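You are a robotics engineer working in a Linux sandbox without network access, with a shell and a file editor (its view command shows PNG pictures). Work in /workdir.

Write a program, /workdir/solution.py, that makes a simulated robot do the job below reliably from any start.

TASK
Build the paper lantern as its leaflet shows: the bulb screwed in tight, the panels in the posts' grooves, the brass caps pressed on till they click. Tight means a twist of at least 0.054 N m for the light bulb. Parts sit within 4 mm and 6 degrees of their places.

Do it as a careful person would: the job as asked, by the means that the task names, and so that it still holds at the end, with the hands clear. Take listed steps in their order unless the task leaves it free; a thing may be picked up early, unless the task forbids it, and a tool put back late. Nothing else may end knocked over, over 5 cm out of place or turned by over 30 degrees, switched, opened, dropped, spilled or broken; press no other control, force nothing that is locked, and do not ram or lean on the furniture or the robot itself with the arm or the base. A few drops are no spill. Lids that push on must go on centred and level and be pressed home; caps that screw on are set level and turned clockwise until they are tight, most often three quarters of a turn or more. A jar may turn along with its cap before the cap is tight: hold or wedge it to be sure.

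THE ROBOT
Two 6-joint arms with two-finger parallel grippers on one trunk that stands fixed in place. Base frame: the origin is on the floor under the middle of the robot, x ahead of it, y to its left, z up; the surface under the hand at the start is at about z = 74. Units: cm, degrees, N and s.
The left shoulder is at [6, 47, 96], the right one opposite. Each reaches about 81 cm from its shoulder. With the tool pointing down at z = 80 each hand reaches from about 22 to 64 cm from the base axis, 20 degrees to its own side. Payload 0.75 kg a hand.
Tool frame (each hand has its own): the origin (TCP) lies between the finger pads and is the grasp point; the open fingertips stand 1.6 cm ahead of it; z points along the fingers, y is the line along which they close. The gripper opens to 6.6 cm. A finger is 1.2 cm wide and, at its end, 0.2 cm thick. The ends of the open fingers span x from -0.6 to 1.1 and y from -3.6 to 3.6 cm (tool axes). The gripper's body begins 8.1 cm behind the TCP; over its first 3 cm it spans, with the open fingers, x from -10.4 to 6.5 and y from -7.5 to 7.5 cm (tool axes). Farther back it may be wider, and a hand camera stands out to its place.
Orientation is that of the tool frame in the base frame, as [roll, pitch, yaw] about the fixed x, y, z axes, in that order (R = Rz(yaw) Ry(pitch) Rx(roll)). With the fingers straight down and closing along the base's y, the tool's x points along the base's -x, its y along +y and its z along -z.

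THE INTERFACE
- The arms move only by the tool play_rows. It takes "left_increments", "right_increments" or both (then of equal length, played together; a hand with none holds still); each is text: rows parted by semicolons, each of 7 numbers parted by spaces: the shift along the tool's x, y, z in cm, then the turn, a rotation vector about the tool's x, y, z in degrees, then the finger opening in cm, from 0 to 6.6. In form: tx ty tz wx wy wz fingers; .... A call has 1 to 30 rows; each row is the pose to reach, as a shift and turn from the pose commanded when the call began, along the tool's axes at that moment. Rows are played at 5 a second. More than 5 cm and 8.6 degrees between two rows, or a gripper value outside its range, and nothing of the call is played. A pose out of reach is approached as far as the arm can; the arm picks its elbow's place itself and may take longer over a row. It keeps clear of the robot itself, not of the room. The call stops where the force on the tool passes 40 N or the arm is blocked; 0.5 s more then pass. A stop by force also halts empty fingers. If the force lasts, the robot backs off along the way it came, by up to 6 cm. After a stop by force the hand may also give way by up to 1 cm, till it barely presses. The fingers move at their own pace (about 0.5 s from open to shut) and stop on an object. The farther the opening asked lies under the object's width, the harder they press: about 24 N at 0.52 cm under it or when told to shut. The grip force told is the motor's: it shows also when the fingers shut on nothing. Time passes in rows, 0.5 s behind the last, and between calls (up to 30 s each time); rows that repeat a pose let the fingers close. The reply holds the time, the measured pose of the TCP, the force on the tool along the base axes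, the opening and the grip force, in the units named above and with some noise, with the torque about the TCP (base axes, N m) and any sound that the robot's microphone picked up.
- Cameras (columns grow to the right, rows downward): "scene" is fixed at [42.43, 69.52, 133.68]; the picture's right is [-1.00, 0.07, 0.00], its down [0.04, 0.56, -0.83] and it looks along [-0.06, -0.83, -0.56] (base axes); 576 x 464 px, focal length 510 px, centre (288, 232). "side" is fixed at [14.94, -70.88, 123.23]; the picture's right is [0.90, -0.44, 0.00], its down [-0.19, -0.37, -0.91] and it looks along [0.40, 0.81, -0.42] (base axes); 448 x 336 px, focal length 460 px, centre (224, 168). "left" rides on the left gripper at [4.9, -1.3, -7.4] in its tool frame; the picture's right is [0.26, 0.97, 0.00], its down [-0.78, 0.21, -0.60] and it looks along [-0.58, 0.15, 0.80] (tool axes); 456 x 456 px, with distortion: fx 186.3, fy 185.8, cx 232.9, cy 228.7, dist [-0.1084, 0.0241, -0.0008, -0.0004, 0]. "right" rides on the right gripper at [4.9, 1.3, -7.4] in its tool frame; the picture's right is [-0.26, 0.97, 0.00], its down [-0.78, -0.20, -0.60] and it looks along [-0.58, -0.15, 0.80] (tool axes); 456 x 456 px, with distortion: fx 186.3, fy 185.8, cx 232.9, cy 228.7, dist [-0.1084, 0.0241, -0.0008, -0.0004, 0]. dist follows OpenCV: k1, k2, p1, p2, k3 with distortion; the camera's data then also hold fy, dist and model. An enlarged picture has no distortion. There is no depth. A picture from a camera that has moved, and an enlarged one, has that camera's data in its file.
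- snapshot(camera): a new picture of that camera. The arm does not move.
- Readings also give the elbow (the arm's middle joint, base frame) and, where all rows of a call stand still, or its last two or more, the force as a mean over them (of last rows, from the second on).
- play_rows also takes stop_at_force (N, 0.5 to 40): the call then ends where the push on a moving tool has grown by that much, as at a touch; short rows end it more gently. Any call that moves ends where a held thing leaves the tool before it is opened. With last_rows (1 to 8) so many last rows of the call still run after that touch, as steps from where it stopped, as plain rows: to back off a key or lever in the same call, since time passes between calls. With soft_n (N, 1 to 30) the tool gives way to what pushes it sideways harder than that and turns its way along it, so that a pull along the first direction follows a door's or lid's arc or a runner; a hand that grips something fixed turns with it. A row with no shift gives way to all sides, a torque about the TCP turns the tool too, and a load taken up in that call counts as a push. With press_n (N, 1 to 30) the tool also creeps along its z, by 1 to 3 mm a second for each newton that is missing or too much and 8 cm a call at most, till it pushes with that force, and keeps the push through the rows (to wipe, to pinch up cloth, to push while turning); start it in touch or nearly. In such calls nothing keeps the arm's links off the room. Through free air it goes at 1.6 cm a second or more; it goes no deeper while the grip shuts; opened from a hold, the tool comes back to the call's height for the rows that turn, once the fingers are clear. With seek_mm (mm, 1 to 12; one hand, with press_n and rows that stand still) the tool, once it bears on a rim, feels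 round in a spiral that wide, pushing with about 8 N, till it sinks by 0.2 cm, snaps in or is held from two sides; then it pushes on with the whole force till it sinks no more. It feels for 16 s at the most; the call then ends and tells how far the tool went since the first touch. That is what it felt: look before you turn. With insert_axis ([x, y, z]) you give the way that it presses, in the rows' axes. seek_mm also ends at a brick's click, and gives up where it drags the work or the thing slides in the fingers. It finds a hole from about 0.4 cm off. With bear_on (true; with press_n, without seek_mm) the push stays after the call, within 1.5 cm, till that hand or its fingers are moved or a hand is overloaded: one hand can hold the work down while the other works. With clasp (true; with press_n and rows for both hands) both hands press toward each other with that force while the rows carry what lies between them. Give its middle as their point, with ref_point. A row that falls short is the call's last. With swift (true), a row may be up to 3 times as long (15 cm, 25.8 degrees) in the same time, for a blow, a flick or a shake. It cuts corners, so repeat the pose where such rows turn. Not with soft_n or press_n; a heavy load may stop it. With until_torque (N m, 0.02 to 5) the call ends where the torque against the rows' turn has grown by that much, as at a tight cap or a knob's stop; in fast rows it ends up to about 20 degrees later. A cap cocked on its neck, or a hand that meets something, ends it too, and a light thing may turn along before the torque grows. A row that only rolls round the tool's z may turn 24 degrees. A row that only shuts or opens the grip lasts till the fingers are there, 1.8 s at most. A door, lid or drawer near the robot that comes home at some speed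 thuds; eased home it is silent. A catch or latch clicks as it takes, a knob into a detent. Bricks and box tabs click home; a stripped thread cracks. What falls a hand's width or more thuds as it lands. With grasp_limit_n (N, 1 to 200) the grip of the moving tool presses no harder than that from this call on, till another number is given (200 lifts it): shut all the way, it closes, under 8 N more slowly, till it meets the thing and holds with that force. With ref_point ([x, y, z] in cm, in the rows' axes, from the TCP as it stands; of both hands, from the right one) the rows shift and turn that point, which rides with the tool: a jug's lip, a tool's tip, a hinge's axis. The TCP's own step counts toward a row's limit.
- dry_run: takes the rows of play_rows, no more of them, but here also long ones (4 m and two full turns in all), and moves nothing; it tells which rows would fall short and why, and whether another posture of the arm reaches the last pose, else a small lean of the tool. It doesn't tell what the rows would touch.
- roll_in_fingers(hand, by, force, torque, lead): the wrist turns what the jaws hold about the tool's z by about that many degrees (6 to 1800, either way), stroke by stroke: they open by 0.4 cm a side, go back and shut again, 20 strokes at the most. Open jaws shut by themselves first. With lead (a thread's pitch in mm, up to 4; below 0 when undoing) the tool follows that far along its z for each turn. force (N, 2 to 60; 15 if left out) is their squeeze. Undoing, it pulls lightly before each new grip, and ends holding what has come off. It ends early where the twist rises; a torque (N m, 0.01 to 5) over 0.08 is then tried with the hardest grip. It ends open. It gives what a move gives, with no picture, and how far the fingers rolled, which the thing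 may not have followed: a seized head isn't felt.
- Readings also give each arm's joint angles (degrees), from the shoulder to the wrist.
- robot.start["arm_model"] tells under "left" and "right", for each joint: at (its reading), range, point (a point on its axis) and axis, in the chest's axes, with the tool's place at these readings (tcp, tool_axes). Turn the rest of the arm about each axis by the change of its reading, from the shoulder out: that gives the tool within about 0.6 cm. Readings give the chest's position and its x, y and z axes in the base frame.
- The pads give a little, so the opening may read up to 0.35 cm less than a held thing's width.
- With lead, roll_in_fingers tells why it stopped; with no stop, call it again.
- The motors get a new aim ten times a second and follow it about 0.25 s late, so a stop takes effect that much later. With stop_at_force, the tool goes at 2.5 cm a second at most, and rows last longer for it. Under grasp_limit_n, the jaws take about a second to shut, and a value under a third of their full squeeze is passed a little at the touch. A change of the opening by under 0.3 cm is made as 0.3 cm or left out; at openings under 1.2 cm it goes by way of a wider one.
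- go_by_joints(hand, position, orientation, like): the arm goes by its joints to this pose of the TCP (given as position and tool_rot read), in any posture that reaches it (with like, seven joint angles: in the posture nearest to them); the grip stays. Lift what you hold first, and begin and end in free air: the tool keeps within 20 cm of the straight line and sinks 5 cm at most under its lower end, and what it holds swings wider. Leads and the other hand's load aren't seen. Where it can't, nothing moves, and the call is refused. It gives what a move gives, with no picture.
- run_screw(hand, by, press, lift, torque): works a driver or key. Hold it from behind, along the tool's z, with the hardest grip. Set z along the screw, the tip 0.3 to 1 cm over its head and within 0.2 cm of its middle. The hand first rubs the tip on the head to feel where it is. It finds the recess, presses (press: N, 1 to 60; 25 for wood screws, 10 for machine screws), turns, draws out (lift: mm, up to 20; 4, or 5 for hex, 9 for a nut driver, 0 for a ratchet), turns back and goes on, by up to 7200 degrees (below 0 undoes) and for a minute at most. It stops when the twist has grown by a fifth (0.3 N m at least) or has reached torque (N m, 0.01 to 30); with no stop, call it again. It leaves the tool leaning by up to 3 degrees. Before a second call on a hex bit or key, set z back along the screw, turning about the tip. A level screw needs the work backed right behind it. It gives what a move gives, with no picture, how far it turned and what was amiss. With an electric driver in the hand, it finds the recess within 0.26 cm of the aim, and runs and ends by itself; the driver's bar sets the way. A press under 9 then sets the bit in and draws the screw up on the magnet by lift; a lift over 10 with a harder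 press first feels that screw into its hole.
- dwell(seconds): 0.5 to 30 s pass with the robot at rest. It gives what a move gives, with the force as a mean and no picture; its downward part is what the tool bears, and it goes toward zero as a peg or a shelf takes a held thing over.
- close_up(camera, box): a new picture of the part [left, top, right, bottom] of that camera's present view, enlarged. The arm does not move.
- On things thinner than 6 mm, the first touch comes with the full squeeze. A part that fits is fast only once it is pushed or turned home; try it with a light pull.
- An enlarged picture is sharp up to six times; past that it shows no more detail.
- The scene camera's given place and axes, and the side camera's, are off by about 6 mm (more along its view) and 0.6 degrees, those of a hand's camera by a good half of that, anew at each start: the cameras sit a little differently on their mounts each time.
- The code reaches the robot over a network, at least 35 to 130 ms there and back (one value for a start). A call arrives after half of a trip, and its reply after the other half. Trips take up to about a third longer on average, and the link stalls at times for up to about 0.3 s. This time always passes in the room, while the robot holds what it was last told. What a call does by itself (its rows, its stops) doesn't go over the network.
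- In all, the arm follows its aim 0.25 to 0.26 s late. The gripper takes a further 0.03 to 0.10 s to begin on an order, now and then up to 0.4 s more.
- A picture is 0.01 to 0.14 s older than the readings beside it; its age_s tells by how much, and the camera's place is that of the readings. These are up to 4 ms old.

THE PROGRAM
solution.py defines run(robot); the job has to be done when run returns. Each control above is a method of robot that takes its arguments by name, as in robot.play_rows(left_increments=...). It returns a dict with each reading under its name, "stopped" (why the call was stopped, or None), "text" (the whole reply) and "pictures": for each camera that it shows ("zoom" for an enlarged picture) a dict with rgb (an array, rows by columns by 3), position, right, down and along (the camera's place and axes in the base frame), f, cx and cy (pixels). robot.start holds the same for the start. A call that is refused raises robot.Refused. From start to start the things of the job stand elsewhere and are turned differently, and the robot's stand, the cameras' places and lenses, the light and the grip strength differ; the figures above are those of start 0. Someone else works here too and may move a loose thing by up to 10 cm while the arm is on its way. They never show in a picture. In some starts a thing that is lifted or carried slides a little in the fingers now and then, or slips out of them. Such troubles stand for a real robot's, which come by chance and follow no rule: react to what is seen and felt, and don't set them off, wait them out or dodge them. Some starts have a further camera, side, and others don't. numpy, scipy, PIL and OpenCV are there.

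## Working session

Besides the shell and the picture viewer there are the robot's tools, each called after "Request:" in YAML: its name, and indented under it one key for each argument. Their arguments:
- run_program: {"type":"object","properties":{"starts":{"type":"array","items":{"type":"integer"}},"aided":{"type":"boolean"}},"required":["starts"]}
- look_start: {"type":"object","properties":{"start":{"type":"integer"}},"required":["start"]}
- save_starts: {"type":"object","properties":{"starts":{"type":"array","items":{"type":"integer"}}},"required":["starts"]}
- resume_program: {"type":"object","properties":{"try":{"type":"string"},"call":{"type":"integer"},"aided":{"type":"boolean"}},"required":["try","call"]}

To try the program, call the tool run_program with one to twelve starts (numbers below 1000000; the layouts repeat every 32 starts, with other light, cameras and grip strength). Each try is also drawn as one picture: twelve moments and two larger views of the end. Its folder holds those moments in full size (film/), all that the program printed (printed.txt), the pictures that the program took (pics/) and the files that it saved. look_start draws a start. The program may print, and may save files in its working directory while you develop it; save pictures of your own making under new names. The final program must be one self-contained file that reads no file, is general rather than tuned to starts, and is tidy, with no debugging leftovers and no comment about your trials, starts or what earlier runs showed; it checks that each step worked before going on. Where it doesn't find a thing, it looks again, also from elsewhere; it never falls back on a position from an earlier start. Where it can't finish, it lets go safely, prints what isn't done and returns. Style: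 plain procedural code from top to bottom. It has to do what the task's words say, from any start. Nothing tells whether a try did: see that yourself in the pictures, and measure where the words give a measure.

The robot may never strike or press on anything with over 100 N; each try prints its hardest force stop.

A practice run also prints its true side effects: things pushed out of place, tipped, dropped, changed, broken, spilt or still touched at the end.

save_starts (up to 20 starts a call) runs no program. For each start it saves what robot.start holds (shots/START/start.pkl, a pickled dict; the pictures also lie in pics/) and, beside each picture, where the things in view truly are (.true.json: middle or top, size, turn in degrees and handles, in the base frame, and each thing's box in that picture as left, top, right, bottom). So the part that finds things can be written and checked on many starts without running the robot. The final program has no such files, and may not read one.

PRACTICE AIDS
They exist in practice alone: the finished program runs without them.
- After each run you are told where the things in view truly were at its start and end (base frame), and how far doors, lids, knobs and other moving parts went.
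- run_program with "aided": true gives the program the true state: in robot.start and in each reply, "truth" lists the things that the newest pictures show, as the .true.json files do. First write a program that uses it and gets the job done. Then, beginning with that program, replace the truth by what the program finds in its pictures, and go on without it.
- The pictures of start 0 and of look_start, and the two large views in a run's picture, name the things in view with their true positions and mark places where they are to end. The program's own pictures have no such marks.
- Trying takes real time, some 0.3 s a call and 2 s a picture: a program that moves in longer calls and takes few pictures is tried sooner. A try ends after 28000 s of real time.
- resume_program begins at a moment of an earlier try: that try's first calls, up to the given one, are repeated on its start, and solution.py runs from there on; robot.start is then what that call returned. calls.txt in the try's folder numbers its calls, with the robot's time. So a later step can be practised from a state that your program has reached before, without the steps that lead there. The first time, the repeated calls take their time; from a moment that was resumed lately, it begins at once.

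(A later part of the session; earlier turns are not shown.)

```bash
cd /workdir && cat src/a_* src/e_*
```

```text
"""Builds the paper lantern: bulb, posts, panels, top frame, caps.

Lengths are in cm and angles in radians unless a name says otherwise. Poses are 4 x 4 matrices, or
stacks of them; a twist is a shift followed by a rotation vector. All that is known about the arms,
the cameras and the parts is kept in one dict, the cell.
"""
import itertools

import cv2
import numpy as np
from scipy.sparse.csgraph import dijkstra
from scipy.spatial import cKDTree
from scipy.spatial.transform import Rotation

DEG = np.pi / 180
TABLE = 74.0
HANDS = ("left", "right")
OTHER = {"left": "right", "right": "left"}
X, Y, Z = np.eye(3)


def insist(condition, trouble):
    """A step that cannot go on says why; it is then begun again from how things are."""
    if not condition:
        raise RuntimeError(trouble)


# ---------------------------------------------------------------- poses

def shift(x, y, z):
    pose = np.zeros(np.broadcast(x, y, z).shape + (4, 4)) + np.eye(4)
    pose[..., 0, 3], pose[..., 1, 3], pose[..., 2, 3] = x, y, z
    return pose


def turn_about(axis, angle):
    pose = np.zeros(np.shape(angle) + (4, 4)) + np.eye(4)
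    a, b = (axis + 1) % 3, (axis + 2) % 3
    pose[..., a, a] = pose[..., b, b] = np.cos(angle)
    pose[..., b, a], pose[..., a, b] = np.sin(angle), -np.sin(angle)
    return pose


def turn_x(angle):
    return turn_about(0, angle)


def turn_y(angle):
    return turn_about(1, angle)


def turn_z(angle):
    return turn_about(2, angle)


def inverse(pose):
    result = np.zeros_like(pose)
    result[..., :3, :3] = np.swapaxes(pose[..., :3, :3], -1, -2)
    result[..., :3, 3:] = -result[..., :3, :3] @ pose[..., :3, 3:]
    result[..., 3, 3] = 1
    return result


def apply(pose, points):
    """The points, given in the axes of a pose, in those of its parent; a stack of poses takes rows of points."""
    points = np.asarray(points, float)
    origin = pose[..., None, :3, 3] if pose.ndim > 2 and points.ndim > 1 else pose[..., :3, 3]
    return points @ np.swapaxes(pose[..., :3, :3], -1, -2) + origin


def from_twist(twist):
    pose = np.eye(4)
    pose[:3, :3] = cv2.Rodrigues(np.array(twist[3:], float))[0]
    pose[:3, 3] = twist[:3]
    return pose


def to_twist(pose):
    rot = pose[:3, :3]
    axis = np.array([rot[2, 1] - rot[1, 2], rot[0, 2] - rot[2, 0], rot[1, 0] - rot[0, 1]]) / 2
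    sine, cosine = np.linalg.norm(axis), (np.trace(rot) - 1) / 2
    if sine < 1e-3 and cosine < 0:
        return np.r_[pose[:3, 3], cv2.Rodrigues(rot)[0].ravel()]
    return np.r_[pose[:3, 3], axis * np.arctan2(sine, cosine) / max(sine, 1e-12)]


def adjoint(pose):
    """Carries a twist from the pose's own axes to its parent's."""
    x, y, z = pose[:3, 3]
    result = np.zeros((6, 6))
    result[:3, :3] = result[3:, 3:] = pose[:3, :3]
    result[:3, 3:] = np.array([[0, -z, y], [z, 0, -x], [-y, x, 0]]) @ pose[:3, :3]
    return result


def unit(vectors):
    return vectors / np.maximum(np.linalg.norm(vectors, axis=-1, keepdims=True), 1e-12)


def wrap(angle, period=2 * np.pi):
    return (angle + period / 2) % period - period / 2


def heading(vector):
    return np.arctan2(vector[..., 1], vector[..., 0])


def combinations(*values):
    """One flat array for each list of values; together they hold every combination."""
    return [grid.ravel() for grid in np.meshgrid(*values, indexing="ij")]


def flat_pose(x, y, yaw, z=TABLE):
    return shift(x, y, z) @ turn_z(yaw)


def tool_turn(azimuth, lean):
    """Fingers down, their tips leaning toward the azimuth. A lean over zero has the hand camera on the low side."""
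    return turn_z(azimuth) @ turn_y(np.pi - lean)


def between(start, end, parts):
    """Poses on the straight way from one pose to another."""
    twist = to_twist(inverse(start) @ end)
    return np.array([start @ from_twist(twist * part) for part in parts])


# ---------------------------------------------------------------- the arms' joints

SHOULDER = {"left": shift(6, 47, 96), "right": shift(6, -47, 96)}
JOINT_SIGN = {"left": np.array([-1, 1, 1, -1, 1, -1]), "right": np.ones(6)}
JOINT_RANGE = DEG * np.array([[-150, -80, 23, -150, 11, -172], [150, 70.5, 168, 150, 124, 172]])
ELBOW, FOREARM, HAND_LENGTH = np.array([5.955, 0, 30.0]), 30.0, 19.975


def link_poses(shoulder, q):
    """The frames of the six joints, then that of the tool."""
    waist = shoulder @ turn_z(q[..., 0])
    upper = waist @ turn_y(q[..., 1])
    elbow = upper @ shift(*ELBOW) @ turn_y(q[..., 2])
    fore = elbow @ shift(0, 0, FOREARM) @ turn_z(q[..., 3])
    wrist = fore @ turn_y(q[..., 4])
    roll = wrist @ turn_z(q[..., 5])
    return waist, upper, elbow, fore, wrist, roll, roll @ shift(0, 0, HAND_LENGTH)


def forward(shoulder, q):
    return link_poses(shoulder, q)[6]


def joint_twists(links):
    """Columns: the twist of each joint in the base frame."""
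    axes = np.array([link[:3, k] for link, k in zip(links, (2, 1, 1, 2, 1, 2))])
    points = np.array([link[:3, 3] for link in links[:6]])
    return np.c_[np.cross(points, axes), axes].T


def posture(shoulder, pose):
    """The joint angles for a tool pose, elbow up and wrist bent forward. Out of reach, the arm is straight."""
    pose = inverse(shoulder) @ pose
    wrist = pose[..., :3, 3] - HAND_LENGTH * pose[..., :3, 2]
    upper, crook = np.linalg.norm(ELBOW), np.arctan2(ELBOW[0], ELBOW[2])
    cosine = np.clip(((wrist ** 2).sum(-1) - upper ** 2 - FOREARM ** 2) / (2 * upper * FOREARM), -1, 1)
    bend = np.arccos(cosine)
    waist = heading(wrist)
    pitch = (np.arctan2(np.hypot(wrist[..., 0], wrist[..., 1]), wrist[..., 2])
             - np.arctan2(FOREARM * np.sin(bend), upper + FOREARM * cosine))
    rot = turn_y(-pitch - bend) @ turn_z(-waist) @ pose
    return np.stack([waist, pitch - crook, bend + crook, np.arctan2(rot[..., 1, 2], rot[..., 0, 2]),
                     np.arccos(np.clip(rot[..., 2, 2], -1, 1)), np.arctan2(rot[..., 2, 1], -rot[..., 2, 0])], -1)


def joint_room(q):
    """How far the joint that is nearest to the end of its range is from that end."""
    return np.minimum(q - JOINT_RANGE[0], JOINT_RANGE[1] - q).min(-1)


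# ---------------------------------------------------------------- keeping clear of things

FAR = 6.0
GROUND = [(np.eye(4), np.array([((20, -120, 60), (120, 120, TABLE - 0.01))])),
          (np.eye(4), np.array([((-30, -70, 70), (18.5, 70, 84))]))]


def box_list(bodies):
    """The poses of the middles of all the bodies' boxes, and their half sizes."""
    return (np.concatenate([pose[..., None, :, :] @ shift(*boxes.mean(1).T) for pose, boxes in bodies], -3),
            np.concatenate([(boxes[:, 1] - boxes[:, 0]) / 2 for _, boxes in bodies]))


def gaps(moving, fixed, far=FAR):
    """For each of the moving bodies' stacked poses, their distance from the fixed boxes (by separating axes)."""
    (a, half_a), (b, half_b) = box_list(moving), fixed
    local = ((a[:, :, None, None, :3, 3] - b[:, None, :3, 3]) @ b[:, :3, :3])[..., 0, :]
    rough = np.linalg.norm(np.maximum(np.abs(local) - half_b, 0), axis=-1) - np.linalg.norm(half_a, axis=1)[:, None]
    n, k, m = np.nonzero(rough < far)
    own = np.swapaxes(a[n, k, :3, :3], 1, 2) @ b[m, :3, :3]
    square = np.broadcast_to(np.eye(3), own.shape)
    axes = unit(np.concatenate([square, own, np.cross(square[:, :, None], own[:, None] + 1e-7).reshape(-1, 9, 3)], 1))
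    apart = (np.abs(axes @ local[n, k, m, :, None]) - np.abs(axes) @ half_b[m, :, None]
             - np.abs(axes @ np.swapaxes(own, 1, 2)) @ half_a[k, :, None])
    result = np.full(len(a), far)
    np.minimum.at(result, n, apart.max(1)[:, 0])
    return result


def grown(bodies, margin):
    return [(pose, boxes + np.array([[-margin], [margin]])) for pose, boxes in bodies]


def holder_of(cell, name):
    while name is not None and name not in HANDS:
        name = cell["parents"][name]
    return name


def arm_at(cell, hand, q, opening=None):
    """The bodies of an arm at these joint angles, with the part that it holds."""
    arm, links = cell["arms"][hand], link_poses(shoulder(cell, hand), q)
    bodies = arm_bodies(hand, links, arm["width"] if opening is None else opening)
    return bodies + [(links[6] @ cell["poses"][name], shape_of(name)["boxes"]) for name in [arm["holds"]] if name]


def loose_bodies(cell, without=()):
    return [(pose_of(cell, name), shape_of(name)["boxes"]) for name in parts(cell)
            if name not in without and cell["parents"][name] not in without and not holder_of(cell, name)]


def room(cell, without=(), more=()):
    """The boxes of everything but the arms."""
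    return box_list(GROUND + cell["scenery"] + cell["ceiling"] + loose_bodies(cell, without) + list(more))


def other_arm(cell, hand):
    return grown(arm_at(cell, OTHER[hand], joints(cell, OTHER[hand])), 2.0)


# ---------------------------------------------------------------- finding a way

JOINT_REACH = np.array([45, 45, 35, 20, 22, 12])


def finely(way, step=1.0):
    """More postures along a way through the joints' space, so that no part of the arm goes far between two."""
    way = np.asarray(way)
    along = np.r_[0, np.cumsum(np.linalg.norm(np.diff(way, axis=0) * JOINT_REACH, axis=1) + 1e-6)]
    places = np.union1d(along, np.arange(0, along[-1], step))
    return np.stack([np.interp(places, along, joint) for joint in way.T], 1)


def straight_way(cell, hand, start, end):
    count = int(np.linalg.norm(start[:3, 3] - end[:3, 3]) / 0.7) + 3
    return posture(shoulder(cell, hand), between(start, end, np.linspace(0, 1, count)))


def find_way(cell, hand, goal, margin, fixed):
    """Postures that lead to the goal with a margin, which may be less near tight ends. None if there are none."""
    base, rng = shoulder(cell, hand), cell["random"]
    ends = np.array([joints(cell, hand), goal])
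    tools = forward(base, ends)
    tight = gaps(arm_at(cell, hand, ends), fixed)

    def clear(qs):
        from_ends = np.linalg.norm((qs[:, None] - ends) * JOINT_REACH, axis=2)
        needed = np.minimum(margin, (tight - 0.15 + 0.1 * from_ends).min(1))
        return gaps(arm_at(cell, hand, qs), fixed, margin + 0.1) >= needed

    if clear(finely(ends, 1.5)).all():
        return ends
    beside = [shift(0, 0, up) @ tools @ shift(0, 0, -back) for up in (0, 3, 7, 12, 18) for back in (0, 3, 8)][1:]
    around = (ends[0] + rng.uniform(size=(90, 1)) * (ends[1] - ends[0])
              + DEG * rng.normal((0, -18, 0, 0, 0, 0), (14, 14, 18, 20, 22, 22), (90, 6)))
    nodes = np.concatenate([posture(base, np.concatenate(beside)), around])
    nodes = np.concatenate([ends, nodes[(joint_room(nodes) > -8 * DEG) & clear(nodes)]])
    cost = np.linalg.norm((nodes[:, None] - nodes) * JOINT_REACH, axis=2) + 4
    checked = set()
    for _ in range(500):
        before = dijkstra(cost, indices=0, return_predecessors=True)[1]
        if before[1] < 0:
            break
        route = [1]
        while route[0]:
            route.insert(0, before[route[0]])
        for a, b in zip(route, route[1:]):
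            if (a, b) not in checked and not clear(finely(nodes[[a, b]], 1.5)).all():
                cost[a, b] = cost[b, a] = np.inf
                break
            checked.add((a, b))
        else:
            return nodes[route]
    return None


# ---------------------------------------------------------------- moving
# A joint trails its command: by its friction, in the direction that it last turned, and by what it
# sags. Both grow with the lever of the hand's weight. What is left over is learned on the spot as a trim.

FRICTION = DEG * np.array([[0.11, 0.03, 0.2, 0.17, 0.22, 0.12], [0, 0.016, 0.0075, 0, 0, 0]])
SAG = DEG * np.array([[0, 0.18, 0, 0, 0, 0], [0, 0.027, 0.013, 0.06, 0.03, 0]])
STIFFNESS = np.array([43, 265, 227, 10.4, 37, 10.4]) * 100
PARKED = {"left": DEG * np.array([-55, -45, 105, 0, 100, 0]), "right": DEG * np.array([55, -45, 105, 0, 100, 0])}


def torques(links, point, force):
    return np.r_[force, np.cross(point, force)] @ joint_twists(links)


def give(cell, hand, links, force):
    """How far the joints give way when the hand exerts a force at the foot of what it holds, or at its tips."""
    held = cell["arms"][hand]["holds"]
    return torques(links, (links[6] @ (cell["poses"][held] if held else shift(0.3, 0, FINGER_TIP)))[:3, 3], force) / STIFFNESS


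def aim_for(cell, hand, q):
    """The command that brings an arm to a true posture."""
    arm, links = cell["arms"][hand], link_poses(shoulder(cell, hand), q)
    levers = torques(links, apply(links[6], (0, 0, -12)), Z)
    lag = arm["way"] * (FRICTION[0] + FRICTION[1] * np.abs(levers)) + SAG[0] + SAG[1] * levers
    return q - joints(cell, hand) + arm["read"] + lag + arm["trim"] + give(cell, hand, links, arm["lift"] * Z)


def play(cell, hand, aims, opening=None, **options):
    """Sends rows that command these joint angles. Gives the robot's last reply."""
    arm = cell["arms"][hand]
    if opening is not None:
        arm["opening"] = opening
    for first in range(0, len(aims), 30):
        chunk = aims[first:first + 30]
        steps = inverse(forward(SHOULDER[hand], arm["aim"])) @ forward(SHOULDER[hand], chunk)
        rows = [np.r_[to_twist(step) / (1, 1, 1, DEG, DEG, DEG), arm["opening"]] for step in steps]
        text = "; ".join(" ".join(f"{value:.4f}" for value in row) for row in rows)
        reply = note(cell, cell["robot"].play_rows(**{hand + "_increments": text}, **options))
        arm["aim"] = chunk[-1]
        if reply["stopped"]:
            restate_aim(cell, hand)
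        if arm["holds"] and arm["width"] < 0.2:
            name, arm["holds"], arm["lift"] = arm["holds"], None, 0
            lose(cell, name)
            raise RuntimeError(f"{name} is no longer in the hand")
        if reply["stopped"]:
            break
    return reply


def restate_aim(cell, hand):
    """After the robot has moved or stopped by itself, commands the pose at which the hand is."""
    arm = cell["arms"][hand]
    arm.update(trim=np.zeros(6), way=np.zeros(6), goal=joints(cell, hand))
    arm["aim"] = aim_for(cell, hand, arm["goal"])
    tool = forward(SHOULDER[hand], arm["aim"])
    angles = np.insert(arm["aim"] * JOINT_SIGN[hand] / DEG, 2, 0)
    try:
        note(cell, cell["robot"].go_by_joints(hand=hand, position=tool[:3, 3].tolist(), like=angles.tolist(),
                                              orientation=Rotation.from_matrix(tool[:3, :3]).as_euler("xyz", True).tolist()))
    except cell["robot"].Refused:
        pass


def follow(cell, hand, way, pace=3.0, hold=0, **options):
    """Moves along a way of true postures, by about pace cm a row. Gives the robot's last reply."""
    arm = cell["arms"][hand]
    way = finely(way, 0.5)
    aims, arm["goal"] = [arm["aim"]], way[-1]
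    for before, q in zip(way, way[1:]):
        arm["way"] = np.clip(arm["way"] + (q - before) / (0.05 * DEG), -1, 1)
        arm["trim"] = arm["trim"] * np.exp(-np.abs(q - before).max() / (30 * DEG))
        aims.append(aim_for(cell, hand, q))
    tools = forward(SHOULDER[hand], np.array(aims))
    steps = np.abs(np.diff(aims, axis=0)).max(1) / (2.0 * DEG)
    for k, step in enumerate(inverse(tools[:-1]) @ tools[1:]):
        twist = to_twist(step)
        steps[k] = max(steps[k], np.linalg.norm(twist[:3]), np.linalg.norm(twist[3:]) / (1.8 * DEG)) + 1e-9
    along = np.r_[0, np.cumsum(steps)]
    count = int(along[-1] / pace) + 1
    share = np.arange(1, count + 1) / count
    places = np.r_[share - 0.5 * np.sin(2 * np.pi * share) / (2 * np.pi), np.ones(hold)] * along[-1]
    return play(cell, hand, np.stack([np.interp(places, along, joint) for joint in np.array(aims).T], 1), **options)


def go_straight(cell, hand, pose, pace=1.5, **options):
    return follow(cell, hand, straight_way(cell, hand, pose_of(cell, hand), pose), pace, **options)


def push(cell, hand, steps, pace=0.8, **options):
    """Goes on from the last goal through tool poses, each with a force that the hand exerts if it is held there."""
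    qs = [posture(shoulder(cell, hand), tool) for tool, _ in steps]
    way = [q + give(cell, hand, link_poses(shoulder(cell, hand), q), force) for q, (_, force) in zip(qs, steps)]
    return follow(cell, hand, [cell["arms"][hand]["goal"]] + way, pace, **options)


def settle(cell, hand, pose, tolerance=0.2, point=(0, 0, 0), tries=4):
    """Brings a point of the tool, in free air, to where it is with the tool at this pose."""
    arm, goal = cell["arms"][hand], posture(shoulder(cell, hand), pose)
    go_straight(cell, hand, pose, 1.2)
    for _ in range(tries):
        if np.linalg.norm(apply(pose_of(cell, hand), point) - apply(pose, point)) < tolerance:
            break
        miss = goal - joints(cell, hand)
        arm["trim"] = arm["trim"] + np.clip(0.5 * miss, -0.5 * DEG, 0.5 * DEG)
        follow(cell, hand, [joints(cell, hand), goal], 1.5)


def set_fingers(cell, hand, opening, **options):
    return play(cell, hand, np.array([cell["arms"][hand]["aim"]] * 3), opening, **options)


def travel(cell, hand, goal, pace=3.0, **options):
    """Goes to a posture round all that is known. Tells whether the hand got there."""
    for margin in (2.5, 1.6, 1.0):
        way = find_way(cell, hand, goal, margin, room(cell, more=other_arm(cell, hand)))
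        if way is not None:
            return not follow(cell, hand, way, pace * min(1, margin / 2), **options)["stopped"]
    return False


def make_room(cell, hand, postures):
    """Parks the other arm if this one, on its way through these postures, would come near it."""
    way = finely(np.concatenate([[joints(cell, hand)], postures]), 4.0)
    if gaps(arm_at(cell, hand, way), box_list(other_arm(cell, hand))).min() < 3:
        travel(cell, OTHER[hand], PARKED[OTHER[hand]])
```

```bash
cd /workdir && cat src/h_* src/i_*
```

```text
# ---------------------------------------------------------------- ways to hold the parts
# A grip is a pose of the tool in the part's axes. A cap that is taken askew turns as the fingers
# shut, so each grip has a second pose for when it is held. Ease is the opposite of cost.

BACK, SPARE, LIFT = 4.5, 0.9, 4.5
SLANT = {"bulb": 0.55, "cap": 0.12}


def grip_set(kind, grips, cost, width, squeeze=200, held=None):
    body = [(grips, np.concatenate([body_boxes(hand) for hand in HANDS]))]
    keep = gaps(body, box_list([(np.eye(4), SHAPES[kind]["boxes"])])) > 0.7
    return {"taken": grips[keep], "held": (grips if held is None else held)[keep], "cost": cost[keep],
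            "width": (width + 0 * cost)[keep], "squeeze": squeeze}


def base_grips():
    azimuth, lean = combinations(all_round(24), np.arange(0, 46, 15) * DEG)
    low_edge = FINGER_TIP * np.cos(lean) + 0.6 * np.sin(lean)
    grips = shift(0, 0, BASE_TOP + 0.4 + low_edge) @ tool_turn(azimuth, lean) @ shift(-0.3, 0, 0)
    grips[:, :2, 3] -= 0.5 * grips[:, :2, 2]
    return grip_set("base", grips, (lean / (35 * DEG)) ** 2, 3.15)


def post_grips():
    height, azimuth, lean = combinations([8, 9.5, 11, 12.5, 14], all_round(4), np.arange(-60, 71, 10) * DEG)
    cost = ((height - 9) / 4) ** 2 + ((np.abs(lean) - 40 * DEG) / (30 * DEG)) ** 2 + 1.0 * (lean <= 0)
    return grip_set("post", shift(0, 0, height) @ tool_turn(azimuth, lean) @ shift(-0.3, 0, 0), cost, 1.6)


def panel_grips():
    along, azimuth, lean = combinations(np.arange(-3.75, 3.8, 0.75), all_round(2), np.arange(-70, 71, 10) * DEG)
    grips = turn_z(azimuth) @ shift(along, 0, PANEL_HEIGHT - 0.3) @ tool_turn(0, lean) @ shift(-0.3, 0, 0)
    return grip_set("panel", grips, (along / 3.5) ** 2 + (lean / (60 * DEG)) ** 2 + 0.5 * (lean < -20 * DEG), 0.5)


def frame_grips():
    azimuth, lean = combinations(all_round(2), np.arange(-30, 61, 10) * DEG)
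    grips = shift(0, 0, HANDLE_TOP - 0.6) @ tool_turn(azimuth, lean) @ shift(-0.3, 0, 0)
    return grip_set("frame", grips, ((lean - 15 * DEG) / (35 * DEG)) ** 2, 1.22)


def round_grips(kind, heights, skews, pull):
    """Grips all round a body of revolution; and, for one that lies, grips that are askew to it."""
    leans = np.arange(-130, 131, 10) * DEG
    sideways = all_round(24)[np.abs(np.sin(all_round(24))) < SLANT[kind]]
    height, azimuth, lean, skew = np.c_[combinations(heights, all_round(24), leans, [0]),
                                        combinations(heights, sideways, leans, np.array(skews) * DEG)]
    width = 2 * np.interp(height + 0.5, *SHAPES[kind]["profile"].T[::-1]) + 2 * np.abs(skew)
    return shift(0, 0, height), skew, tool_turn(azimuth, lean) @ shift(-0.3, 0, -pull), width


def cap_grips():
    middle, skew, grips, width = round_grips("cap", [1.3], np.r_[-120:-14:15, 15:121:15], 0.95)
    endways = np.abs(skew) > 50 * DEG
    return grip_set("cap", middle @ turn_x(skew) @ grips, (wrap(skew, np.pi / 2) / (20 * DEG)) ** 2 + 2 * endways,
                    np.where(endways, 2.7 + 0.4 * np.abs(np.cos(skew)), width),
                    held=middle @ turn_x(endways * np.sign(skew) * np.pi / 2) @ grips)


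def bulb_grips():
    middle, skew, grips, width = round_grips("bulb", [1.0, 2.5, 3.9, 5.3], [-30, -15, 15, 30], 0.4)
    cost = (skew / (15 * DEG)) ** 2 + ((middle[:, 2, 3] - 4.8) / 2.5) ** 2
    return grip_set("bulb", middle @ turn_x(skew) @ grips, cost, width, 12)


GRIPS = {"base": base_grips(), "post": post_grips(), "panel": panel_grips(), "frame": frame_grips(),
         "cap": cap_grips(), "bulb": bulb_grips()}


def clearance(cell, hand, tools, opening, fixed):
    """The room that an arm has at these tool poses. The fingertips may come right down to the table."""
    base = shoulder(cell, hand)
    bodies = arm_bodies(hand, link_poses(base, posture(base, tools)), opening)
    lowered = np.concatenate([shift(0, 0, -0.8) @ fixed[0][:1], fixed[0][1:]]), fixed[1]
    return np.minimum(gaps(bodies[:-2], fixed, 2.0) - 0.5, gaps(bodies[-2:], lowered, 1.5))


def reach_ease(cell, hand, tools, rise, least_elbow):
    """How far from the limits of its joints an arm is at these tool poses, above them and behind them."""
    qs = posture(shoulder(cell, hand), np.array([tools, shift(0, 0, rise) @ tools, tools @ shift(0, 0, -BACK)]))
    bend = np.minimum(joint_room(qs), qs[..., 2] - least_elbow).min(0) / DEG
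    lean = np.arccos(np.clip(-tools[..., 2, 2], -1, 1)) / DEG
    return np.where((bend > 1) & (lean < 78), -(np.maximum(15 - bend, 0) / 8) ** 2 - (lean / 70) ** 4, -np.inf)


def ease(cell, hand, name, places, state, before, rise=LIFT, most=1200):
    """For each place of a part and each grip, how easily a hand comes and goes there, added to an ease before.

    Only the most promising are tried for room; with most = 0, what stands in the way is disregarded.
    """
    grips, widths = GRIPS[kind_of(name)][state], GRIPS[kind_of(name)]["width"]
    if holder_of(cell, name):
        grips, widths = inverse(cell["poses"][name])[None], np.array([cell["arms"][hand]["width"]])
    result = np.zeros((len(places), len(grips))) + before
    slant, down = np.abs(places[:, 2, :3] @ grips[:, :3, 1].T), places[:, 2, :3] @ grips[:, :3, 2].T < -0.2
    place, grip = np.nonzero(np.isfinite(result) & down & (slant < (0.6 if len(grips) == 1 else SLANT.get(kind_of(name), 0.12))))
    tools = places[place] @ grips[grip]
    reach = reach_ease(cell, hand, tools, rise, 25 * DEG if state == "taken" else 35 * DEG)
    score = result[place, grip] + reach - (slant[place, grip] / 0.25) ** 2
    best = np.flatnonzero(np.isfinite(score))
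    best = best[np.argsort(-score[best])[:most or None]]
    fixed, free = room(cell, [name]), np.full(len(best), 1.5)
    for up, back in ((0, 0), (0, 0.5), (0, 1), (0.33, 0), (0.66, 0), (1, 0)):
        if most and len(best):
            passing = shift(0, 0, up * rise) @ tools[best] @ shift(0, 0, -back * BACK)
            free = np.minimum(free, clearance(cell, hand, passing, widths[grip[best]] + SPARE * (up == 0), fixed))
            best, free = best[free > 0.1], free[free > 0.1]
    result[:] = -np.inf
    result[place[best], grip[best]] = score[best] - (np.maximum(1.2 - free, 0) / 0.6) ** 2
    return result


def ease_of_taking(cell, hand, name):
    """For each grip, how easily a hand takes a part where it is. Grips like those tried before count less."""
    if holder_of(cell, name):
        return np.array([0 if holder_of(cell, name) == hand else -np.inf])
    grips, pose = GRIPS[kind_of(name)], pose_of(cell, name)
    repeats = sum(np.linalg.norm((pose @ grips["taken"] - tool) * (3, 3, 3, 1), axis=(1, 2)) < 2
                  for by, tool in cell["tried"] if by == hand and np.linalg.norm((tool - pose)[:3, 3]) < 15)
    return ease(cell, hand, name, pose[None], "taken", -grips["cost"] - 3 * repeats)[0]


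def best_move(cell, name, places, costs=0, rise=LIFT):
    """The easiest way to carry a part to one of the places: its ease, the hand, the grip's and the place's index."""
    moves = []
    for hand in HANDS:
        before = ease_of_taking(cell, hand, name) - np.reshape(costs, (-1, 1))
        scores = ease(cell, hand, name, places, "held", before, rise)
        place, grip = np.unravel_index(np.argmax(scores), scores.shape)
        moves.append((scores[place, grip], hand, grip, place))
    return max(moves, key=lambda move: move[0])


# ---------------------------------------------------------------- where the parts belong, in the base's axes

GROOVE_TOP = POST_TOP - BASE_TOP
OVER_PINS = GROOVE_TOP + 2.6
BULB_TIGHT = 3.04


def post_place(corner):
    """A post at a corner, its grooves facing its neighbours."""
    return shift(*PITCH * CORNERS[corner], HOLE_FLOOR) @ turn_z(np.pi + corner * np.pi / 2)


def panel_place(side, flip=0, along=0, across=0, height=0, swing=0, end=1):
    """A panel on a side. One of its ends is shifted toward its post and outward; the other swings out."""
    return (turn_z(side * np.pi / 2) @ shift(end * (PANEL_HALF + along), PITCH + across, BASE_TOP + height)
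            @ turn_z(-end * swing) @ shift(-end * PANEL_HALF, 0, 0) @ turn_z(flip * np.pi))


# In the leaflet's order: for each seat of a kind, the poses at which a hand may let go of the part.
GOALS = {"bulb": [shift(0, 0, SOCKET_TOP - 0.9) @ turn_z(all_round(24))],
         "post": [post_place(corner)[None] for corner in range(4)],
         "panel": [panel_place(side, np.arange(6) % 2, height=np.repeat([0, 2, 4], 2)) for side in range(4)],
         "frame": [shift(0, 0, POST_TOP) @ turn_z(all_round(4))],
         "cap": [shift(x, y, POST_TOP + PLATE) @ turn_z(all_round(24)) for x, y in PITCH * CORNERS]}
RISE = {"bulb": LIFT, "post": LIFT, "panel": OVER_PINS, "frame": LIFT, "cap": 3.0}


def seat(cell, local):
    """Carries a pose, or a stack of them, from the base's axes to the room's."""
    return pose_of(cell, "base") @ local


def drop_costs(goals):
    return goals[:, 2, 3] - goals[0, 2, 3]


# ---------------------------------------------------------------- taking, carrying and letting go

WEIGHT = {"frame": 1.0}
RELAY_COST = 3.5
TABLE_EDGE = -8.0
RESTS = {"cap": np.r_[turn_z(all_round(12)) @ LYING["cap"], turn_z(all_round(12))],
         "bulb": turn_z(all_round(12)) @ LYING["bulb"], "frame": turn_z(all_round(12))}


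def go_to(cell, hand, tool, **options):
    """Brings the tool to a pose through free air, with the other arm out of the way."""
    q = posture(shoulder(cell, hand), tool)
    make_room(cell, hand, [q])
    insist(travel(cell, hand, q, **options) or (
        travel(cell, OTHER[hand], PARKED[OTHER[hand]]) and travel(cell, hand, q, **options)), "no free way")


def widest_opening(cell, hand, name, tool, width):
    """An opening that leaves the fingers as much room outside as inside."""
    spares = np.arange(SPARE, 2.3, 0.2)
    free = clearance(cell, hand, np.array([tool] * len(spares)), width + spares, room(cell, [name]))
    return min(6.6, width + spares[np.argmax(np.minimum(free + 0.1, spares / 2) + 0.05 * spares)])


def reach_for(cell, hand, name, grip, width):
    """Looks at a part once more from close by and puts the open fingers round it."""
    planned = pose_of(cell, name) @ grip
    go_to(cell, hand, planned @ shift(0, 0, -BACK), opening=widest_opening(cell, hand, name, planned, width), hold=1)
    seen = sharpen(cell, name, hand, [grip[:3, 3]], 0.12, [name], rounds=3)[name]
    if not seen and cell["parents"][name] is None:
        lose(cell, name)
    insist(seen, f"{name} is not where it was")
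    tool = pose_of(cell, name) @ grip
    insist(np.linalg.norm(tool[:3, 3] - planned[:3, 3]) < 1.5, f"{name} has moved")
    make_room(cell, hand, [posture(shoulder(cell, hand), tool)])
    settle(cell, hand, tool @ shift(0, 0, -2.8), 0.25)
    settle(cell, hand, tool, 0.2, tries=2)


def take_hold(cell, hand, name, grip):
    holding, arm = GRIPS[kind_of(name)], cell["arms"][hand]
    taken, held, width = (holding[key][grip] for key in ("taken", "held", "width"))
    cell["tried"] = cell["tried"][-3:] + [(hand, pose_of(cell, name) @ taken)]
    reach_for(cell, hand, name, taken, width)
    tool = pose_of(cell, name) @ taken
    set_fingers(cell, hand, 0, grasp_limit_n=holding["squeeze"])
    miss = to_twist(inverse(pose_of(cell, hand)) @ tool) * (1, 0, 1, 0, 1, 0)
    cell["taken from"][name] = cell["poses"][name], cell["parents"][name]
    set_frame(cell, name, from_twist(miss) @ inverse(held), doubt(0.01, 0.1), hand)
    loosen(cell, name, slide_doubt(cell, name, 0.15, 2))
    if kind_of(name) in LYING:
        askew = max(abs(held[2, 1]), abs(taken[2, 1] - held[2, 1]))
        loosen(cell, name, doubt(0.03, (2, 2, 4 + 30 * askew * (askew < 0.7)), held))
    arm.update(holds=name, lift=WEIGHT.get(name, 0))


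def pick_up(cell, hand, name, grip):
    take_hold(cell, hand, name, grip)
    go_straight(cell, hand, shift(0, 0, LIFT) @ pose_of(cell, hand), 1.2, hold=1)
    line_up(cell, hand, None, shape_of(name)["boxes"][0], 0.25)
    cell["tried"] = []


def let_go(cell, hand, pose, covariance, parent=None):
    """Opens the fingers and draws back. The part is taken to be at this pose."""
    arm = cell["arms"][hand]
    name, tool = arm["holds"], pose_of(cell, hand)
    arm.update(holds=None, lift=0)
    del cell["taken from"][name]
    set_frame(cell, name, pose, covariance, parent)
    set_fingers(cell, hand, widest_opening(cell, hand, name, tool, arm["width"] + 0.2))
    go_straight(cell, hand, tool @ shift(0, 0, -BACK))


def tool_for(cell, hand, place):
    """The tool's pose that brings the held part to a place."""
    return place @ inverse(cell["poses"][cell["arms"][hand]["holds"]])


def bring_over(cell, hand, place, rise=LIFT):
    go_to(cell, hand, tool_for(cell, hand, shift(0, 0, rise) @ place), hold=1)
    make_room(cell, hand, [posture(shoulder(cell, hand), tool_for(cell, hand, place))])


def hover(cell, hand, place, tolerance=0.2, tries=3):
    """Brings the held part to a place in free air."""
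    settle(cell, hand, tool_for(cell, hand, place), tolerance, cell["poses"][cell["arms"][hand]["holds"]][:3, 3], tries)


def ease_in(cell, hand, *steps, pace=0.8):
    """Goes on through places of the held part, each with the force that it exerts if it is held up there."""
    return push(cell, hand, [(tool_for(cell, hand, place), force) for place, force in steps], pace)


def line_up(cell, hand, onto, points, tolerance, others=()):
    """Looks at the held part, and at what it goes onto, till some points of it are known well against that.

    Where the cameras at hand do not suffice, the other hand comes to look.
    """
    name = cell["arms"][hand]["holds"]
    loosen(cell, name, slide_doubt(cell, name, 0.15, 3))
    if onto:
        loosen(cell, "base", doubt((0.1, 0.1, 0), (0, 0, 0.7)))
    names = [onto] * bool(onto) + list(others) + [name]
    seen = sharpen(cell, name, onto, points, tolerance, names)
    if not seen[name]:
        loosen(cell, name, slide_doubt(cell, name, 0.5, 20))
    if not seen[name] or seen.get(onto) == 0 or point_doubt(cell, onto, name, points) > 2 * tolerance:
        working = grown(arm_at(cell, hand, joints(cell, hand)), 5)
        again = sharpen(cell, name, onto, points, tolerance, names, OTHER[hand], working, 3)
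        if onto == "base" and seen[onto] == again[onto] == 0:
            lose(cell, onto)
        insist(onto not in cell["lost"], "the base has moved")
        insist(seen[name] or again[name], f"{name} is not seen in the hand")


def on_table(cell):
    return [name for name in parts(cell, "base", *RESTS) if cell["parents"][name] is None]


def put_down(cell, hand, place):
    name = cell["arms"][hand]["holds"]
    check_places(cell, [other for other in on_table(cell) if np.linalg.norm((pose_of(cell, other) - place)[:2, 3])
                        < 11 + sum(np.abs(shape_of(part)["boxes"][..., :2]).max() for part in (name, other))])
    others = box_list(loose_bodies(cell))
    insist(gaps([(place[None], shape_of(name)["boxes"])], others)[0] > 0, f"the place for {name} is taken")
    bring_over(cell, hand, place)
    line_up(cell, hand, None, [(0, 0, 0)], 0.2)
    hover(cell, hand, shift(0, 0, 1.2) @ place, 0.3)
    ease_in(cell, hand, (place, -(1 + cell["arms"][hand]["lift"]) * Z))
    let_go(cell, hand, place, resting_doubt(name, place, 0.4, 6))
    sharpen(cell, name, hand, [(0, 0, 0)], 0.15, [name], rounds=2)


def table_spots(cell, step):
    """Points of the table before the leaflets that things may be put on."""
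    return apply(pose_of(cell, "racks"), grid_points(np.arange(-5, 27, step), np.arange(-39, 9, step), [0]))


def resting_places(cell, name, margin, count):
    """Some poses at which a part may be put down, a margin away from everything else."""
    places = (shift(*table_spots(cell, 1.5).T)[:, None] @ RESTS[kind_of(name)]).reshape(-1, 4, 4)
    places = cell["random"].permutation(places)[:5 * count]
    fixed = box_list(cell["scenery"] + loose_bodies(cell, [name]) + cell["reserved"])
    return places[gaps([(places, shape_of(name)["boxes"])], fixed, margin + 0.1) > margin][:count]


def onward_ease(cell, name, places, goals, before):
    """How easily a part could get from each of the places to a goal, at once or by way of one more place."""
    kind, results = kind_of(name), []
    cell = dict(cell, parents={**cell["parents"], name: None})
    for hand in HANDS:
        at_goal = ease(cell, hand, name, goals, "held", -GRIPS[kind]["cost"], RISE[kind], 3000).max(0)
        for grips in (at_goal, -GRIPS[kind]["cost"] - 4 * RELAY_COST):
            results.append(ease(cell, hand, name, places, "taken", before[:, None] + grips).max(1))
    return np.max(results, 0)


def best_relay(cell, name, goals, later):
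    """The best move to a place on the table, from where the part can be brought to a goal in a later cell."""
    best, taking = (-np.inf, None, None, None), [ease_of_taking(cell, hand, name) for hand in HANDS]
    for margin, count in ((4, 300), (2.5, 500), (1.5, 800), (1, 1200)):
        enough = best[0] > np.max(taking) - 3 * RELAY_COST or np.max(taking) == -np.inf
        places = [] if enough else resting_places(cell, name, margin, count)
        if len(places):
            putting = np.array([ease(cell, hand, name, places, "held", before, most=3000) for hand, before in zip(HANDS, taking)])
            scores = onward_ease(later, name, places, goals, putting.max((0, 2))) - RELAY_COST
            k = np.argmax(scores)
            hand, grip = np.unravel_index(np.argmax(putting[:, k]), putting[:, k].shape)
            best = max(best, (scores[k], HANDS[hand], grip, places[k]), key=lambda move: move[0])
    return best


def fetch(cell, name, goals):
    """Takes a part so that it can be brought to one of the goals, if need be by way of a place on the table.

    Gives the hand that has it and the goal's index.
    """
    kind = kind_of(name)
    for _ in range(10):
        locate_lost(cell)
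        holder = holder_of(cell, name)
        score, hand, grip, goal = best_move(cell, name, goals, drop_costs(goals), RISE[kind])
        relay = best_relay(cell, name, goals, cell) if score < -1.5 * RELAY_COST and kind in RESTS else (-np.inf,)
        if holder and relay[0] > score:
            put_down(cell, holder, relay[3])
        elif holder and score > -np.inf:
            return holder, goal
        elif holder:
            tools = tool_for(cell, holder, goals)
            free = np.minimum(clearance(cell, holder, tools, cell["arms"][holder]["width"], room(cell)),
                              10 * joint_room(posture(shoulder(cell, holder), tools)))
            insist(free.max() > -0.2, f"{name} is held so that it cannot be put anywhere")
            return holder, np.argmax(free)
        else:
            score, hand, grip = max((score, hand, grip), relay[:3], key=lambda move: move[0])
            insist(score > -np.inf, f"{name} is out of reach")
            pick_up(cell, hand, name, grip)
    raise RuntimeError(f"{name} cannot be brought to its place")
```

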